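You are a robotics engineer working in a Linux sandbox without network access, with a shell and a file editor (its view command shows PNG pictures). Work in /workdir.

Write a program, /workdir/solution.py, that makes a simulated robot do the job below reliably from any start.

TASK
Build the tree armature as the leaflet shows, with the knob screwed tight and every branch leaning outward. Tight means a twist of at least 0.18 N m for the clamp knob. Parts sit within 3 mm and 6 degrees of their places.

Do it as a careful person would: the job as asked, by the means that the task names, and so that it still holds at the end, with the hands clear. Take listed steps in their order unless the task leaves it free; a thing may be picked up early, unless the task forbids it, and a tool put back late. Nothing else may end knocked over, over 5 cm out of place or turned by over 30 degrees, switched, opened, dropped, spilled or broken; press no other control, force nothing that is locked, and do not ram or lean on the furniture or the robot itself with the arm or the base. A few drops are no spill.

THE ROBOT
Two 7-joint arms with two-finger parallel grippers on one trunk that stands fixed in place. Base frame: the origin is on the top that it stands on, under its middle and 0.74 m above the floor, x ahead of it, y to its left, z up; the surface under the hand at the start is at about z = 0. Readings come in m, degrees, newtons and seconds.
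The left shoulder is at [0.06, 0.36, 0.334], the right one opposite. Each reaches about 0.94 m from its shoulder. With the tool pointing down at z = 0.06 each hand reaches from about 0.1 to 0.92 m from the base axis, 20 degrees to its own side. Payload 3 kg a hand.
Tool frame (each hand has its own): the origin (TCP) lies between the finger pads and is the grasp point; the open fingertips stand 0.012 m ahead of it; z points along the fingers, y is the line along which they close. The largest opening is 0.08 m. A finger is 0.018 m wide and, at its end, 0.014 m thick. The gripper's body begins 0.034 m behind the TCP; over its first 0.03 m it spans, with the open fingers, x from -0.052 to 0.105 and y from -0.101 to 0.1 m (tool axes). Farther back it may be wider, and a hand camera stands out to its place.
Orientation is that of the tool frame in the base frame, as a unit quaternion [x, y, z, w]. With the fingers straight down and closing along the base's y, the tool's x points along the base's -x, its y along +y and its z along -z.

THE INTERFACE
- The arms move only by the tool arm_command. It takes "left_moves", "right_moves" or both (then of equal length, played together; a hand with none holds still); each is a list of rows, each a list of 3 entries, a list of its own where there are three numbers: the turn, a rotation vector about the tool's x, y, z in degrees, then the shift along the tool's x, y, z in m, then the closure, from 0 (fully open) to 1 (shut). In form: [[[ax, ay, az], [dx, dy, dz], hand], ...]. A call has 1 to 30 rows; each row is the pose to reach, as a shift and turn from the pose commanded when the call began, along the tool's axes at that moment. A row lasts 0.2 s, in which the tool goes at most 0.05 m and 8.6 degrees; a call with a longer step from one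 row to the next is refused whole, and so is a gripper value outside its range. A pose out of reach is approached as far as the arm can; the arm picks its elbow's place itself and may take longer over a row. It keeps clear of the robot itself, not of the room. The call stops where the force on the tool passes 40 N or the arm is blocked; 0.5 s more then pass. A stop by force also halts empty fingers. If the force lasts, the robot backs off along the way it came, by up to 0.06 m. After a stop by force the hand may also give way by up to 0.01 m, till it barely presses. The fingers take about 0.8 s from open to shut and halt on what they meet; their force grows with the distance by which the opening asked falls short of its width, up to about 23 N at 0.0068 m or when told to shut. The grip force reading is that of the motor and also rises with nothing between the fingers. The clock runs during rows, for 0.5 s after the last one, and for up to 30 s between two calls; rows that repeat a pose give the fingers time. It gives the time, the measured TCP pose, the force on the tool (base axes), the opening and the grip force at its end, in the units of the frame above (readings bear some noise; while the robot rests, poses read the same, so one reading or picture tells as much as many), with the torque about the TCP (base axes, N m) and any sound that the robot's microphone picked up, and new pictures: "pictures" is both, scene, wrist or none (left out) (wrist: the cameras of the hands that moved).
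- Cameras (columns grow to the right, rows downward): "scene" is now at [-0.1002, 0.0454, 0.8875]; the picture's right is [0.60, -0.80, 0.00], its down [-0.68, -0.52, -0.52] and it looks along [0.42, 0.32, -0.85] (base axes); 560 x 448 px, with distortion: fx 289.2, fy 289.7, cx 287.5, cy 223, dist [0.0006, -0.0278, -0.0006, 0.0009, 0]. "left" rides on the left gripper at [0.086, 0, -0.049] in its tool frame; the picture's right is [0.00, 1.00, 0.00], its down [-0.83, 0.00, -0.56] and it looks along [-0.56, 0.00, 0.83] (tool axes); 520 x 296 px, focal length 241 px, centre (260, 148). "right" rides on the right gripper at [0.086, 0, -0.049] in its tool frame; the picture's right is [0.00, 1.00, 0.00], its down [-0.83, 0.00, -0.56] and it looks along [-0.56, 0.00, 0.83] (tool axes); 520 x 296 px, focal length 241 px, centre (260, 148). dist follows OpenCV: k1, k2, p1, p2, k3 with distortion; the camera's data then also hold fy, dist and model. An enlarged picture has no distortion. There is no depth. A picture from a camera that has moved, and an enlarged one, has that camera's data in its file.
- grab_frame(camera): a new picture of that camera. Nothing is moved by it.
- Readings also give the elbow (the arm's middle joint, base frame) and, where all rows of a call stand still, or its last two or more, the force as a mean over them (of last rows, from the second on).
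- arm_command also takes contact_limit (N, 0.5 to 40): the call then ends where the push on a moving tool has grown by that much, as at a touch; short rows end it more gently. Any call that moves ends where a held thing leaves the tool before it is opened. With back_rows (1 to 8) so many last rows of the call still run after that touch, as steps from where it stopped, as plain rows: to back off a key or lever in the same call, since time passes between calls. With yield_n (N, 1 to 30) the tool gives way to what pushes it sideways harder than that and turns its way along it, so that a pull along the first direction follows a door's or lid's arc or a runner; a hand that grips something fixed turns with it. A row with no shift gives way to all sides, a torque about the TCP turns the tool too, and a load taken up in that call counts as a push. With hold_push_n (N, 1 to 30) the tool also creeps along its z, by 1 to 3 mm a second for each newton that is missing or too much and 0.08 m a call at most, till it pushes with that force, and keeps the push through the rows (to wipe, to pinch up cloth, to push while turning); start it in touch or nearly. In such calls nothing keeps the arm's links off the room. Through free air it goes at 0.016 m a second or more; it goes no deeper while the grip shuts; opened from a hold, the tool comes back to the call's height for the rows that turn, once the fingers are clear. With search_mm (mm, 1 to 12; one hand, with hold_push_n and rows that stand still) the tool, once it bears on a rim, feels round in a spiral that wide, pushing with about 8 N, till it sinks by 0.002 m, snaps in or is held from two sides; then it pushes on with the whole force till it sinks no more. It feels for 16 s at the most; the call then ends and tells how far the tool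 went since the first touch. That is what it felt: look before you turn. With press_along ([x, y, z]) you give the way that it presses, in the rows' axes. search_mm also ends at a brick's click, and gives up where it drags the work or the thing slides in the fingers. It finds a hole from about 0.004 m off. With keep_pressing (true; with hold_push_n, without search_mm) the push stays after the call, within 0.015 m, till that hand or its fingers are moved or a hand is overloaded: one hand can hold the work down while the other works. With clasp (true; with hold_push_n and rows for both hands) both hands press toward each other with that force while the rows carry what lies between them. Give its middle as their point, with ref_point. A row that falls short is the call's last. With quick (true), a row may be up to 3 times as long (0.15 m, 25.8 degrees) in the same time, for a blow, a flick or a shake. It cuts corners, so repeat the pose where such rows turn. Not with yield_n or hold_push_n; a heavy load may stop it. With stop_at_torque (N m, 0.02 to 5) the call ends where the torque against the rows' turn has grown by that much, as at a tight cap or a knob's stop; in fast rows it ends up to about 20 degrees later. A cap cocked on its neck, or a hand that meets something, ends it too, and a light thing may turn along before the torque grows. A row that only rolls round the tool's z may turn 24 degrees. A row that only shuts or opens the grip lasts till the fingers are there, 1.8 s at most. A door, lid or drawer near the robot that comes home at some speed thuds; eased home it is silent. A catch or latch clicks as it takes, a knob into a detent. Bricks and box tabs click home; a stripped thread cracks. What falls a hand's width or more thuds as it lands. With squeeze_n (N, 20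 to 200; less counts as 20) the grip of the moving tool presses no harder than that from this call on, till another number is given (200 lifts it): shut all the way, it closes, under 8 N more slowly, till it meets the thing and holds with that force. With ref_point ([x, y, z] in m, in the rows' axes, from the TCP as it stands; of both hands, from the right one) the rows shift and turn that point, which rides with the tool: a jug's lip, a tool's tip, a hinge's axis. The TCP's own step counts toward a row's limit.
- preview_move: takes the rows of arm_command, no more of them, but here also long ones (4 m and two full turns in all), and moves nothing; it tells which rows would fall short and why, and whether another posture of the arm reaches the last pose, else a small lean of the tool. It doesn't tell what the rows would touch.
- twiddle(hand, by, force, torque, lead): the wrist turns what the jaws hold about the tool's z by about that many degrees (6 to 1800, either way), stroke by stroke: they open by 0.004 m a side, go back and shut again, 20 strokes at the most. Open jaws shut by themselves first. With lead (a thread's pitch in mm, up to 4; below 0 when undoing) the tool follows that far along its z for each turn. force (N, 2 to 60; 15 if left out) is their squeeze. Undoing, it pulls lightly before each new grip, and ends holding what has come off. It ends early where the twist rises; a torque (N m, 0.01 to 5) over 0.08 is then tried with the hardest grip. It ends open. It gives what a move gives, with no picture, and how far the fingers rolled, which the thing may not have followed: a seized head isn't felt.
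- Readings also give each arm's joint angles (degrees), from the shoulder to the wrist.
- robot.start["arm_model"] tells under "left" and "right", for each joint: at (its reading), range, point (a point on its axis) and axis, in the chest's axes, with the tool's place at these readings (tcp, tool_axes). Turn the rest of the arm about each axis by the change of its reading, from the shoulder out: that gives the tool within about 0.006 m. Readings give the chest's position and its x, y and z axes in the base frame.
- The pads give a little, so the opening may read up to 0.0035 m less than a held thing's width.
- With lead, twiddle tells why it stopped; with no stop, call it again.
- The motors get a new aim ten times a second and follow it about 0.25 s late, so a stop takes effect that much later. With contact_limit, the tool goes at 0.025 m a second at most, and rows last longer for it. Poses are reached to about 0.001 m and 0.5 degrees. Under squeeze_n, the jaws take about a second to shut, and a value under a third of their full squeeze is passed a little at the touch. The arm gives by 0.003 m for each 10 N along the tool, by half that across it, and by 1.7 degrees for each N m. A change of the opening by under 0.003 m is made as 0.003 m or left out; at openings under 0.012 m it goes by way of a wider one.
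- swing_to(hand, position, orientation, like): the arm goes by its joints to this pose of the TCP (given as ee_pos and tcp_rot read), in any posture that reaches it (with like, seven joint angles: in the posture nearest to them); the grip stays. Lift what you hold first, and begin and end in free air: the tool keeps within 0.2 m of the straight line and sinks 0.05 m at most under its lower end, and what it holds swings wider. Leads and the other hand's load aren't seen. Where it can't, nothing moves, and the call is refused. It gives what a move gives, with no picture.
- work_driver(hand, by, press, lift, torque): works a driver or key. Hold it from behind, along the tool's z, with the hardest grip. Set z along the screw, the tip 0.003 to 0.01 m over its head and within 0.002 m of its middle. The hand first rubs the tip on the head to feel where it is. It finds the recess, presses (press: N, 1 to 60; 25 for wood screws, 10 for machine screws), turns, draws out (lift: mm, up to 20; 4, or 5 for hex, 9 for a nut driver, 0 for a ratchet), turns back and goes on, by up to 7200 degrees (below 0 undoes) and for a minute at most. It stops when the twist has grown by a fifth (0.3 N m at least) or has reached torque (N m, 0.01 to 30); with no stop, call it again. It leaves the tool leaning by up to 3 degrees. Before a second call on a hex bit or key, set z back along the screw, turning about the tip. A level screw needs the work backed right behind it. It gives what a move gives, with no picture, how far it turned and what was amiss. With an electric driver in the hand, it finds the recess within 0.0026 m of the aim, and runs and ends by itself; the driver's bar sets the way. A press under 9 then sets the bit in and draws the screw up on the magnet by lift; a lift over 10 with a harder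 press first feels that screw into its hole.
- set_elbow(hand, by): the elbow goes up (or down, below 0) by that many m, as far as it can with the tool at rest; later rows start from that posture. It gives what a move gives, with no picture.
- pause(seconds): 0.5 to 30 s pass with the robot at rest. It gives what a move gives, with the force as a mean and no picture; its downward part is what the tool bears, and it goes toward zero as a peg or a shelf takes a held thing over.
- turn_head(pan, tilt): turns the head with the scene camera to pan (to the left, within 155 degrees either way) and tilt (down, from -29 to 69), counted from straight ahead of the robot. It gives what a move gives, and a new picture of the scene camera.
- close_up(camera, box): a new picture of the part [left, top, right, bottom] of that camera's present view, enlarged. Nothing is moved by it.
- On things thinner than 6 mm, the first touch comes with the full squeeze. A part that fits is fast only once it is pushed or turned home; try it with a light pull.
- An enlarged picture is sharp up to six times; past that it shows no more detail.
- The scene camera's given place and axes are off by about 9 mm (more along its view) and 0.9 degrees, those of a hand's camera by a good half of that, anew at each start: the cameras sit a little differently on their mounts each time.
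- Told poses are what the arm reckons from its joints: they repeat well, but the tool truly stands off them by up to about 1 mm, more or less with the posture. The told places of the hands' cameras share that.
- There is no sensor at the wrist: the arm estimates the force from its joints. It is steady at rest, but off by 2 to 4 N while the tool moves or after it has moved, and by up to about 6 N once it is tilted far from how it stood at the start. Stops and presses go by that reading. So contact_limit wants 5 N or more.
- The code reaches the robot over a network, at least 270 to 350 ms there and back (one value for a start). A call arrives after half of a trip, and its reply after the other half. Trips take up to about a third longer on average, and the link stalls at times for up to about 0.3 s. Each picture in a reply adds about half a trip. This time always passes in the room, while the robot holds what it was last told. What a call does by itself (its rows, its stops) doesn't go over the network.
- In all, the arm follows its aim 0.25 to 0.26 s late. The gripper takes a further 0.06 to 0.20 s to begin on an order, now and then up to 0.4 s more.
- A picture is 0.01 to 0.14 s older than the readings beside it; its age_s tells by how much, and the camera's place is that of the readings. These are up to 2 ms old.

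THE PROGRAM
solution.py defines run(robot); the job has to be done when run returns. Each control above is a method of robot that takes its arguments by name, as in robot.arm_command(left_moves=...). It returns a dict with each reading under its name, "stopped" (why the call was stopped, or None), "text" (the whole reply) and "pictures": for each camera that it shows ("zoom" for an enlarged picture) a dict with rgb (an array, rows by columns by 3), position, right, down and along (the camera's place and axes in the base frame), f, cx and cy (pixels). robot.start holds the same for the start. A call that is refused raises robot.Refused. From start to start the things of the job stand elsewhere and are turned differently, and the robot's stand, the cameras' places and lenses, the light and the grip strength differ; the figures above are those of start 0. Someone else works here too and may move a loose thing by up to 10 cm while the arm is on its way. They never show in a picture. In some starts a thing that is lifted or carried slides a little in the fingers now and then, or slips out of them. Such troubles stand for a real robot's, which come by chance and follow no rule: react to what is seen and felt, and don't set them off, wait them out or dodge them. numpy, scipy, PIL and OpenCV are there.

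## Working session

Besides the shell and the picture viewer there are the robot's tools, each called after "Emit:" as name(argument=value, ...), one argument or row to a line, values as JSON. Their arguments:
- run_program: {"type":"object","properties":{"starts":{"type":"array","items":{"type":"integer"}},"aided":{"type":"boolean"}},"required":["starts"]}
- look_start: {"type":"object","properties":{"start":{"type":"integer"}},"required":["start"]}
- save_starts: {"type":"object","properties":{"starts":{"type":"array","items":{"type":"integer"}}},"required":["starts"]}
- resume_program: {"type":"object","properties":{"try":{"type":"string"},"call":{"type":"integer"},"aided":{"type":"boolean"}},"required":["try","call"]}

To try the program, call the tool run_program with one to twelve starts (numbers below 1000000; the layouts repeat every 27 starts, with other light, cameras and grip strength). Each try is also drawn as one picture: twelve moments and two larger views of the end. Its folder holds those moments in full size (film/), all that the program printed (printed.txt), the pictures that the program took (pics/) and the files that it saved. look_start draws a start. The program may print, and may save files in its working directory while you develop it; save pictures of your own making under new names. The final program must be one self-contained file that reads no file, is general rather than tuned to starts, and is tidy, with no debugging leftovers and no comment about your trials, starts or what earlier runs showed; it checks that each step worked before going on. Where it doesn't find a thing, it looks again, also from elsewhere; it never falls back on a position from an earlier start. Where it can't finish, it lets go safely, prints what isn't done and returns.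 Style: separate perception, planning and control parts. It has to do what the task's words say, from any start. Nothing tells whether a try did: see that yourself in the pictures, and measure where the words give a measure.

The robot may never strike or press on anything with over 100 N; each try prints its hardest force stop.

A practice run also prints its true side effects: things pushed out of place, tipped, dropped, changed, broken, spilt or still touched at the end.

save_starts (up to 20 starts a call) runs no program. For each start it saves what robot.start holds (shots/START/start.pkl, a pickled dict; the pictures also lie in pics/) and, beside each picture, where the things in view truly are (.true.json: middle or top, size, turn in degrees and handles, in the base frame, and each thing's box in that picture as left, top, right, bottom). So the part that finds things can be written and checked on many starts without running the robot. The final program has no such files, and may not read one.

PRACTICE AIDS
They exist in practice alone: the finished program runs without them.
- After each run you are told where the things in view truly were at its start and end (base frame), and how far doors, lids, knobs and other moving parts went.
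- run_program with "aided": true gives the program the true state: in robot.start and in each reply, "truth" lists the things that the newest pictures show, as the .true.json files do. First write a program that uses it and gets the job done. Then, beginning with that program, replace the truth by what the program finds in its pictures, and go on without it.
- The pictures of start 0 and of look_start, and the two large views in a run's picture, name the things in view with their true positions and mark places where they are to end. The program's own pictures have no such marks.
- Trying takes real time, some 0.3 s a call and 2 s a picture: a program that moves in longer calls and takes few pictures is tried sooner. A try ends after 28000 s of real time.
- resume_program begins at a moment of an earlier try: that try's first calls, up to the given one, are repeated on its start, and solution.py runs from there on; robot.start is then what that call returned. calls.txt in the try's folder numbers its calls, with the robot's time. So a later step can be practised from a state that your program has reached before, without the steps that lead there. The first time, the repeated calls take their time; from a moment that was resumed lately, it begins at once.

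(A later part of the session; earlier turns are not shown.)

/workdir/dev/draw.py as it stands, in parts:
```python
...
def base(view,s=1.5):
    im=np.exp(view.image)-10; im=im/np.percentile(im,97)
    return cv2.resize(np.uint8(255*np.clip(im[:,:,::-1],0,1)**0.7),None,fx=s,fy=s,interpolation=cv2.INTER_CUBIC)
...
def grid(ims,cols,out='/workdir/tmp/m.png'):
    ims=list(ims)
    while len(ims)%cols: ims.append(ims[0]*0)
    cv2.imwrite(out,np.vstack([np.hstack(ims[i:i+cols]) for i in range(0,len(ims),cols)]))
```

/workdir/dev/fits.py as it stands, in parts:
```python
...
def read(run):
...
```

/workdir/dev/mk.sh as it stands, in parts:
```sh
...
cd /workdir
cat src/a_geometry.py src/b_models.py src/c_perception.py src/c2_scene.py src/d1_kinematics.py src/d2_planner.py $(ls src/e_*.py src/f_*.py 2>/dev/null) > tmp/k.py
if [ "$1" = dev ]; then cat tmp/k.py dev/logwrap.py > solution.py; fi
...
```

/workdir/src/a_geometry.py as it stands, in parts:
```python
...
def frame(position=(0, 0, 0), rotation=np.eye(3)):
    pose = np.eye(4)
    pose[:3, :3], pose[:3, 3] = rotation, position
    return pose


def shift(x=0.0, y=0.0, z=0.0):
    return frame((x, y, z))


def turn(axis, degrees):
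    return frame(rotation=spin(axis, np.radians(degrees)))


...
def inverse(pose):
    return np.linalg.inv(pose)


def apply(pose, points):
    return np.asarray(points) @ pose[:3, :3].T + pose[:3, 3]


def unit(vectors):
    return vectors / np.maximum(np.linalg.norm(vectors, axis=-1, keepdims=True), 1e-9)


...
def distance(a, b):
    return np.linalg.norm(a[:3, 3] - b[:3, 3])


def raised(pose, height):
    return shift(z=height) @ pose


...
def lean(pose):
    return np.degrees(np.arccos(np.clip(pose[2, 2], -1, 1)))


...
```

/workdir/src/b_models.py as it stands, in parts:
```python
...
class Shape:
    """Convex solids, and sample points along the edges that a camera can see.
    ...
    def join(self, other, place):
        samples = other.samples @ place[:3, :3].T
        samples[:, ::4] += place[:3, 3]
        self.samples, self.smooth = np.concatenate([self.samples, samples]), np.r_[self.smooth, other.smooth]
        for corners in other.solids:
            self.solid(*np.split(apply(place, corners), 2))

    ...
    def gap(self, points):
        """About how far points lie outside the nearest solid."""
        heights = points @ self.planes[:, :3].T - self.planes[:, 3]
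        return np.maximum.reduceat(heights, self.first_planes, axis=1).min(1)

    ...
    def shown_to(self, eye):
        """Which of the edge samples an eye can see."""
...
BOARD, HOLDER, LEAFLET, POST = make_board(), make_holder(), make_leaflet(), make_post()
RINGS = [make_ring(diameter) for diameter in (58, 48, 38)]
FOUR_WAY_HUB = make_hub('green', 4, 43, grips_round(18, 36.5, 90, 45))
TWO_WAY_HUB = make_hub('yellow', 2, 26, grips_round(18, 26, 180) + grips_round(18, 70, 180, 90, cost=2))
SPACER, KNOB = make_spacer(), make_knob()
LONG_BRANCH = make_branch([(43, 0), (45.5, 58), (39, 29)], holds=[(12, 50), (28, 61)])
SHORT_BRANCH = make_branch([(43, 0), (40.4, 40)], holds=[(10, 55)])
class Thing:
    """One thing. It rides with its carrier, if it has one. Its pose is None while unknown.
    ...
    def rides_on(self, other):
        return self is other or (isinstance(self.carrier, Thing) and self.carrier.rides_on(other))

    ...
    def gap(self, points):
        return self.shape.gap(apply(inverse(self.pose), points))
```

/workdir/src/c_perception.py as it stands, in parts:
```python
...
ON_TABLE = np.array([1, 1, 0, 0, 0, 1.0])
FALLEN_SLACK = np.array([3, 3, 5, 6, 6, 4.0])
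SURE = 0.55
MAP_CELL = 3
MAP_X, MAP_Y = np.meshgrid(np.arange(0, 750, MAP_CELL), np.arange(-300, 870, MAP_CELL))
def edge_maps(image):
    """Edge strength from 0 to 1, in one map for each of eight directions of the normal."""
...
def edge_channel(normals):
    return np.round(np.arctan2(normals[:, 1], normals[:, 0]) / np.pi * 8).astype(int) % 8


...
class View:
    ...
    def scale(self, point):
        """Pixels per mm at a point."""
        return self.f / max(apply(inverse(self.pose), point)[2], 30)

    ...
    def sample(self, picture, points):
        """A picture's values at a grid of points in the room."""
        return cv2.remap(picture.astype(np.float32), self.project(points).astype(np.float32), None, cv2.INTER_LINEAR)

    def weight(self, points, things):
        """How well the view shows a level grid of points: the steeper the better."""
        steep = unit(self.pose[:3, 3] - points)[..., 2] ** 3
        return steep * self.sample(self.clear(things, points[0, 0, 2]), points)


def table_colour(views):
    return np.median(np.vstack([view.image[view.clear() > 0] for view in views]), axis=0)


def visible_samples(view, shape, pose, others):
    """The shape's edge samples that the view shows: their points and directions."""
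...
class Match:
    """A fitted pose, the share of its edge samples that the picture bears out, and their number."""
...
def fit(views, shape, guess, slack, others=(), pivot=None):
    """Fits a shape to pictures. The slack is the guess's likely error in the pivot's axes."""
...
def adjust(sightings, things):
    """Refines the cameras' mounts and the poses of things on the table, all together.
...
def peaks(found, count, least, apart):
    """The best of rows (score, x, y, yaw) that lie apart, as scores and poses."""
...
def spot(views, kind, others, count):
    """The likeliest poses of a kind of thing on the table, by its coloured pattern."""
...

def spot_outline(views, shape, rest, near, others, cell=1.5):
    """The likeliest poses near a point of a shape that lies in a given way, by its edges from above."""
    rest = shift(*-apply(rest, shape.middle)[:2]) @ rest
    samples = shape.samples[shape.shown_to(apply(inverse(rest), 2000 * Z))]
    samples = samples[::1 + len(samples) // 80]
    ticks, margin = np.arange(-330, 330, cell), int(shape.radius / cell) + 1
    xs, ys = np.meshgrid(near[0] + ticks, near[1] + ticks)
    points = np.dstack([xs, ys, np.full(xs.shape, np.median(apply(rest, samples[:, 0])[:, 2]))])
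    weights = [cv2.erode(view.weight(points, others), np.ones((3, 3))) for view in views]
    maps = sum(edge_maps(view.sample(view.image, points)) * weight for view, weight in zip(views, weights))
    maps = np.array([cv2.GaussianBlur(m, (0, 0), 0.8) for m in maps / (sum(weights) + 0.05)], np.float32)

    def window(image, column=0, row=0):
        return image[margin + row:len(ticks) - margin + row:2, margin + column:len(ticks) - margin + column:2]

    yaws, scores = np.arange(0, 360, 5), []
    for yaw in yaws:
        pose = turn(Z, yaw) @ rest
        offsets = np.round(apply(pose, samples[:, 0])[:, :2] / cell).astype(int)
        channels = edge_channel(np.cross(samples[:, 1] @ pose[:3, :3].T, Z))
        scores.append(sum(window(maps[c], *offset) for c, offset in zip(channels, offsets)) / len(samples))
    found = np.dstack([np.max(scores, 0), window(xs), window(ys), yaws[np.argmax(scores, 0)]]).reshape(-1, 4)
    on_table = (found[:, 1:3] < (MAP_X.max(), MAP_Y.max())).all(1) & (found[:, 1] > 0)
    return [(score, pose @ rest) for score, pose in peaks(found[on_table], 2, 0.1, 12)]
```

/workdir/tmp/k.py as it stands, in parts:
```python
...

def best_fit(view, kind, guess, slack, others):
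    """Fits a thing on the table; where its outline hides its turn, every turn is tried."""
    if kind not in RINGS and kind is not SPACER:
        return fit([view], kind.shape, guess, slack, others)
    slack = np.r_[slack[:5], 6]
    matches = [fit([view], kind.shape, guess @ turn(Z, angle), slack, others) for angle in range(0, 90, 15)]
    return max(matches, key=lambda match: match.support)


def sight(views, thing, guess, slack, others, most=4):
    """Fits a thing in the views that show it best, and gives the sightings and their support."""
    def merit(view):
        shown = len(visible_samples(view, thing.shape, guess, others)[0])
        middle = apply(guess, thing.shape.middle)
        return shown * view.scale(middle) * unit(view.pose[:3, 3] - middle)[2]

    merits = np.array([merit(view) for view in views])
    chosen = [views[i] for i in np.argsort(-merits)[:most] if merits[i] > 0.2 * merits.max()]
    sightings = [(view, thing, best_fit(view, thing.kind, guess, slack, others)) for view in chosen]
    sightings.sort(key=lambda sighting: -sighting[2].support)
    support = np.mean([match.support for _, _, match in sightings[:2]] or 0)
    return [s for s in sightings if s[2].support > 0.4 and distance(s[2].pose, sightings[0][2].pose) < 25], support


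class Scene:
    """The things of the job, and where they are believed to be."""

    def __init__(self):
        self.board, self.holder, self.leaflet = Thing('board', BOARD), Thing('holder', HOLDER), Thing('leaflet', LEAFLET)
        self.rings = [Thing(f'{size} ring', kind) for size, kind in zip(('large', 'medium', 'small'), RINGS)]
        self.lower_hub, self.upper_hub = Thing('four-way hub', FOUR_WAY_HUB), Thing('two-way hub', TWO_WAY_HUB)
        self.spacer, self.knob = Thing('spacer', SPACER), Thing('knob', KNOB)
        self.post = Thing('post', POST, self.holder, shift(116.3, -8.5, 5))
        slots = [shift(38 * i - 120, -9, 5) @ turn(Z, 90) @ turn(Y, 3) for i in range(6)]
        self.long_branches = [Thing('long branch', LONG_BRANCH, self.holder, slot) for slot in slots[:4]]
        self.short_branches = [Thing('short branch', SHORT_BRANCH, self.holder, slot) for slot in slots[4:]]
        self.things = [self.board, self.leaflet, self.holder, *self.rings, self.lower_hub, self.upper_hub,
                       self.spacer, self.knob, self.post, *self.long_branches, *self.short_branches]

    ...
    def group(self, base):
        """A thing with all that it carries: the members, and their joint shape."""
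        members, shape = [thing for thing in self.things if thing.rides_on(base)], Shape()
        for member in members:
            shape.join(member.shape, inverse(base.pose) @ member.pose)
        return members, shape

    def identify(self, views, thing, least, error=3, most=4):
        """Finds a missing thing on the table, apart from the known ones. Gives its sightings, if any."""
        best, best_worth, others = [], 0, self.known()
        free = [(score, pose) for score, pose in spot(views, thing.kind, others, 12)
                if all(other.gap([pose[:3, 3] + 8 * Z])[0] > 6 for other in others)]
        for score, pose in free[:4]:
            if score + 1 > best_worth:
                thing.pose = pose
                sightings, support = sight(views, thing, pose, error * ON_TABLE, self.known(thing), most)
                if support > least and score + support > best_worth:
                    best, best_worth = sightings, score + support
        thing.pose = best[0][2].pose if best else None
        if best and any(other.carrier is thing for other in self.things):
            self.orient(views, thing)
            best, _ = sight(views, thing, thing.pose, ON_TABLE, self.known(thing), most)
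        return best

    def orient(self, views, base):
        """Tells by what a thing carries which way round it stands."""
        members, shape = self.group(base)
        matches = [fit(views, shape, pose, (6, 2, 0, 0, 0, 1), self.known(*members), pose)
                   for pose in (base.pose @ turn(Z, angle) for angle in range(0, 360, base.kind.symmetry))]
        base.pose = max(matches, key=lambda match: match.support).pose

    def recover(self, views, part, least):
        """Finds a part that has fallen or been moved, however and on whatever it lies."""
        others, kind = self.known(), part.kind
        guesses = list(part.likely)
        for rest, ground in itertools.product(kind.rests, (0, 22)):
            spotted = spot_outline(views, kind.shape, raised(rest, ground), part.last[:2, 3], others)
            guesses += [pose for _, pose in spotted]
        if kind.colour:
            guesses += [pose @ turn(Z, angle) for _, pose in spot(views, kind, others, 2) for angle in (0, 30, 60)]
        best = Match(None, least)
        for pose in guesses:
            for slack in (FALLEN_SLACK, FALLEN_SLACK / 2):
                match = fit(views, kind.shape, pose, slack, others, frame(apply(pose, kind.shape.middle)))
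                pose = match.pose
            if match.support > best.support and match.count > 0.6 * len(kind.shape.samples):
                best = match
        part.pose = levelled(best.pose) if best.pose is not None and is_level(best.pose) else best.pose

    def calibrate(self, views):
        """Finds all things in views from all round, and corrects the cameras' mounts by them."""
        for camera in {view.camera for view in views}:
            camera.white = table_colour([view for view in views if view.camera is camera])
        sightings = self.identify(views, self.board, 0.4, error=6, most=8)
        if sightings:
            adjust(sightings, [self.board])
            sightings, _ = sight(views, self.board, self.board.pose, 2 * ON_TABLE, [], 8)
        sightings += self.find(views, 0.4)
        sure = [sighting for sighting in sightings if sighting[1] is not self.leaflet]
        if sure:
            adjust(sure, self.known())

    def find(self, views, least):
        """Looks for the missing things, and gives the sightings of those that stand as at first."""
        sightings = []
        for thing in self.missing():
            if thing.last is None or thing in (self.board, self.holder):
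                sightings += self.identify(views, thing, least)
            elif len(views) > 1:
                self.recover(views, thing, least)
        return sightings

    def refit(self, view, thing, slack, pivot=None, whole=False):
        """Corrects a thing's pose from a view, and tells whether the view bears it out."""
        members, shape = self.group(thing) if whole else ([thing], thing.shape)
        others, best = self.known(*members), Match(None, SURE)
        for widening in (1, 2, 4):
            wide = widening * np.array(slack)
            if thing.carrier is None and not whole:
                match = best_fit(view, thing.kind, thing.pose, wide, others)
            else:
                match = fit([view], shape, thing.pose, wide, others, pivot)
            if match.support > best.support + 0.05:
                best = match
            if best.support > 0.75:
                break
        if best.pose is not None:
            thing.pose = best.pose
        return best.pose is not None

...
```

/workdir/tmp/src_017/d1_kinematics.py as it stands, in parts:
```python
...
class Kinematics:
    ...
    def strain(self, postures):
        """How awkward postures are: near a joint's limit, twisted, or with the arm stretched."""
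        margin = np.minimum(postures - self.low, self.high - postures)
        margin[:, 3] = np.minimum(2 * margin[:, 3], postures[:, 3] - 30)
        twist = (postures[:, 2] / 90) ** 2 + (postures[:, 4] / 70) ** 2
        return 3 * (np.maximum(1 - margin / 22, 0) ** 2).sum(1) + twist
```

```bash
cd /workdir && python - <<'EOF'
def sub(path, old, new, count=1):
    s = open(path).read()
    assert s.count(old) >= 1, (path, old)
    open(path, 'w').write(s.replace(old, new, count))
s = open('src/c_perception.py').read()
a = s.index('def spot_outline'); b = s.index('def best_fit') if 'def best_fit' in s else len(s)
s = s[:a] + '''def outline_maps(views, height, others):
    """Maps of the edges on the table at a height, twice as fine as the colour maps."""
    xs, ys = (cv2.resize(grid.astype(np.float32), None, fx=2, fy=2) for grid in (MAP_X, MAP_Y))
    points = np.dstack([xs, ys, np.full(xs.shape, height)])
    weights = [cv2.erode(view.weight(points, others), np.ones((3, 3))) for view in views]
    maps = sum(edge_maps(view.sample(view.image, points)) * weight for view, weight in zip(views, weights))
    return np.array([cv2.GaussianBlur(m, (0, 0), 0.8) for m in maps / (sum(weights) + 0.05)], np.float32)


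def spot_outline(views, shape, rest, near, others):
    """The likeliest poses of a shape that lies in a given way, by its edges from above."""
    rest = shift(*-apply(rest, shape.middle)[:2]) @ rest
    samples = shape.samples[shape.shown_to(apply(inverse(rest), 2000 * Z))]
    samples = samples[::1 + len(samples) // 80]
    margin = int(2 * shape.radius / MAP_CELL) + 2
    maps = outline_maps(views, np.median(apply(rest, samples[:, 0])[:, 2]), others)
    maps, (rows, columns) = np.pad(maps, [(0, 0), (margin, margin), (margin, margin)]), MAP_X.shape
    yaws, scores = np.arange(0, 360, 5), []
    for yaw in yaws:
        pose = turn(Z, yaw) @ rest
        cells = np.round(2 * apply(pose, samples[:, 0])[:, :2] / MAP_CELL + 0.5).astype(int) + margin
        channels = edge_channel(np.cross(samples[:, 1] @ pose[:3, :3].T, Z))
        scores.append(sum(maps[channel, row::2, column::2][:rows, :columns]
                          for channel, (column, row) in zip(channels, cells)) / len(samples))
    worth = np.max(scores, 0) / (1 + np.hypot(MAP_X - near[0], MAP_Y - near[1]) / 1000)
    found = np.dstack([worth, MAP_X, MAP_Y, yaws[np.argmax(scores, 0)]]).reshape(-1, 4)
    return [(score, pose @ rest) for score, pose in peaks(found, 2, 0.1, 12)]
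''' + s[b:]
open('src/c_perception.py', 'w').write(s)
EOF
cat > src/c2_scene.py <<'EOF'


def best_fit(view, kind, guess, slack, others):
    """Fits a thing on the table; where its outline hides its turn, every turn is tried."""
    pivot = frame(apply(guess, kind.shape.middle))
    if (kind not in RINGS and kind is not SPACER) or lean(guess) > 45:
        return fit([view], kind.shape, guess, slack, others, pivot)
    slack = np.r_[slack[:5], 6]
    matches = [fit([view], kind.shape, guess @ turn(Z, angle), slack, others, pivot) for angle in range(0, 90, 15)]
    return max(matches, key=lambda match: match.support)


def sightings_of(views, thing, slack, others, most):
    """Fits a thing in the views that show it best, and gives the sightings and their support."""
    def merit(view):
        shown = len(visible_samples(view, thing.shape, thing.pose, others)[0])
        return shown * view.scale(thing.middle) * unit(view.pose[:3, 3] - thing.middle)[2]

    merits = np.array([merit(view) for view in views])
    chosen = [views[i] for i in np.argsort(-merits)[:most] if merits[i] > 0.2 * merits.max()]
    sightings = [(view, thing, best_fit(view, thing.kind, thing.pose, slack, others)) for view in chosen]
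    sightings.sort(key=lambda sighting: -sighting[2].support)
    support = np.mean([match.support for _, _, match in sightings[:2]] or 0)
    return [s for s in sightings if s[2].support > 0.4 and distance(s[2].pose, sightings[0][2].pose) < 25], support


class Scene:
    """The things of the job, and where they are believed to be."""

    def __init__(self):
        self.board, self.holder = Thing('board', BOARD), Thing('holder', HOLDER)
        self.leaflet, self.spacer, self.knob = Thing('leaflet', LEAFLET), Thing('spacer', SPACER), Thing('knob', KNOB)
        self.rings = [Thing(f'{size} ring', kind) for size, kind in zip(('large', 'medium', 'small'), RINGS)]
        self.lower_hub, self.upper_hub = Thing('four-way hub', FOUR_WAY_HUB), Thing('two-way hub', TWO_WAY_HUB)
        self.post = Thing('post', POST, self.holder, shift(116.3, -8.5, 5))
        slots = [shift(38 * i - 120, -9, 5) @ turn(Z, 90) @ turn(Y, 3) for i in range(6)]
        self.long_branches = [Thing('long branch', LONG_BRANCH, self.holder, slot) for slot in slots[:4]]
        self.short_branches = [Thing('short branch', SHORT_BRANCH, self.holder, slot) for slot in slots[4:]]
        self.small_parts = [*self.rings, self.lower_hub, self.upper_hub, self.spacer, self.knob]
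        self.things = [self.board, self.leaflet, self.holder, *self.small_parts, self.post,
                       *self.long_branches, *self.short_branches]

    def known(self, *without):
        return [thing for thing in self.things if thing.pose is not None and thing not in without]

    def missing(self):
        return [thing for thing in self.things if thing.local is None]

    def group(self, base):
        """A thing with all that it carries: the members, and their joint shape."""
        members, shape = [thing for thing in self.things if thing.rides_on(base)], Shape()
        for member in members:
            shape.join(member.shape, inverse(base.pose) @ member.pose)
        return members, shape

    def identify(self, views, thing, least, error=3, most=4):
        """Finds a missing thing on the table, apart from the known ones. Gives its sightings, if any."""
        best, best_worth, others = [], 0, self.known()
        free = [(score, pose) for score, pose in spot(views, thing.kind, others, 12)
                if all(other.gap([pose[:3, 3] + 8 * Z])[0] > 6 for other in others)]
        for score, pose in free[:4]:
            if score + 1 > best_worth:
                thing.pose = pose
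                sightings, support = sightings_of(views, thing, error * ON_TABLE, self.known(thing), most)
                if support > least and score + support > best_worth:
                    best, best_worth = sightings, score + support
        thing.pose = best[0][2].pose if best else None
        if best and any(other.carrier is thing for other in self.things):
            self.orient(views, thing)
            best, _ = sightings_of(views, thing, ON_TABLE, self.known(thing), most)
        return best

    def orient(self, views, base):
        """Tells by what a thing carries which way round it stands."""
        members, shape = self.group(base)
        matches = [fit(views, shape, pose, (6, 2, 0, 0, 0, 1), self.known(*members), pose)
                   for pose in (base.pose @ turn(Z, angle) for angle in range(0, 360, base.kind.symmetry))]
        base.pose = max(matches, key=lambda match: match.support).pose

    def recover(self, views, part, least):
        """Finds a part that has fallen or been moved, however and on whatever it lies."""
        others, kind, near = self.known(), part.kind, part.missed_at[0][:3, 3]
        guesses = part.likely + part.missed_at
        for rest, ground in itertools.product(kind.rests, (0, 22)):
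            guesses += [pose for _, pose in spot_outline(views, kind.shape, raised(rest, ground), near, others)]
        if kind.colour:
            guesses += [pose @ turn(Z, angle) for _, pose in spot(views, kind, others, 2) for angle in (0, 30, 60)]
        for pose in guesses:
            for slack in (FALLEN_SLACK, FALLEN_SLACK / 2):
                match = fit(views, kind.shape, pose, slack, others, frame(apply(pose, kind.shape.middle)))
                pose = match.pose
            worth = match.support - 0.1 * sum(distance(pose, missed) < 8 for missed in part.missed_at)
            worth -= max(np.linalg.norm((pose[:3, 3] - near)[:2]) - 200, 0) / 2000
            if worth > least and match.count > 0.6 * len(kind.shape.samples):
                part.pose, least = pose, worth

    def calibrate(self, views):
        """Finds all things in views from all round, and corrects the cameras' mounts by them."""
        for camera in {view.camera for view in views}:
            camera.white = table_colour([view for view in views if view.camera is camera])
        sightings = self.identify(views, self.board, 0.4, error=6, most=8)
        if sightings:
            adjust(sightings, [self.board])
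            sightings, _ = sightings_of(views, self.board, 2 * ON_TABLE, [], 8)
        sightings += self.find(views, 0.4)
        sure = [sighting for sighting in sightings if sighting[1] is not self.leaflet]
        if sure:
            adjust(sure, self.known())

    def find(self, views, least):
        """Looks for the missing things, and gives the sightings of those that stand as at first."""
        sightings = []
        for thing in self.missing():
            if not thing.missed_at or thing in (self.board, self.holder):
                sightings += self.identify(views, thing, least)
            elif len(views) > 1:
                self.recover(views, thing, least)
        return sightings

    def shows(self, view, thing):
        return len(visible_samples(view, thing.shape, thing.pose, self.known(thing))[0]) >= 30

    def refit(self, view, thing, slack, pivot=None, whole=False):
        """Corrects a thing's pose from a view, and tells whether the view bears it out."""
        members, shape = self.group(thing) if whole else ([thing], thing.shape)
        others, best = self.known(*members), Match(None, SURE - 0.05)
        for widening in (1, 2, 4):
            wide = widening * np.array(slack)
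            if thing.carrier is None and not whole:
                match = best_fit(view, thing.kind, thing.pose, wide, others)
            else:
                match = fit([view], shape, thing.pose, wide, others, pivot)
            if match.support > best.support + 0.05:
                best = match
            if best.support > 0.75:
                break
        if best.pose is not None:
            thing.pose = best.pose
        return best.pose is not None

    def verify(self, view, thing):
        """Refits a thing with the freedom that its way of standing leaves it."""
        if thing.carrier is None:
            settled = thing.kind.settled(thing.pose)
            if settled is None:
                return self.refit(view, thing, FALLEN_SLACK / 2)
            thing.pose = settled
            return self.refit(view, thing, STANDING_SLACK, whole=thing is self.holder)
        if thing is self.post:
            return self.refit(view, thing, POST_SLACK, thing.pose @ shift(z=20), whole=True)
        return self.refit(view, thing, SEATED_SLACK)
EOF
python - <<'EOF'
p='/workdir/src/c_perception.py'
s=open(p).read()
s=s.replace('''FALLEN_SLACK = np.array([3, 3, 5, 6, 6, 4.0])
''','''STANDING_SLACK = np.array([3, 3, 1, 0.1, 0.1, 3])
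FALLEN_SLACK = np.array([3, 3, 5, 6, 6, 4.0])
SEATED_SLACK = np.array([0.7, 0.7, 0.8, 1.5, 1.5, 2.5])
POST_SLACK = np.array([0.4, 0.4, 0.4, 1.2, 1.2, 1.2])
HELD_SLACK = np.array([1.5, 0.8, 2, 0.7, 2.5, 2])
''')
open(p,'w').write(s)
p='/workdir/src/c2_scene.py'
s=open(p).read()
s=s.replace('''            wide = widening * np.array(slack)
            if thing.carrier is None and not whole:
                match = best_fit(view, thing.kind, thing.pose, wide, others)
            else:
                match = fit([view], shape, thing.pose, wide, others, pivot)
''','''            if thing.carrier is None and not whole:
                match = best_fit(view, thing.kind, thing.pose, widening * slack, others)
            else:
                match = fit([view], shape, thing.pose, widening * slack, others, pivot)
''')
open(p,'w').write(s)
p='/workdir/src/d1_kinematics.py'
s=open(p).read()
s=s.replace('''        return 3 * (np.maximum(1 - margin / 22, 0) ** 2).sum(1) + twist
''','''        return 2 * np.maximum(24 / np.maximum(margin, 0.5) - 1, 0).sum(1) + twist

    def roll_axis(self, tool):
        """The axis of the last joint, with the tool in this pose."""
        return (tool @ inverse(self.tool))[:3, :3] @ self.axes[6]
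''').rstrip('\n')+'\n'
open(p,'w').write(s)
EOF
```

```text
(no output)
```

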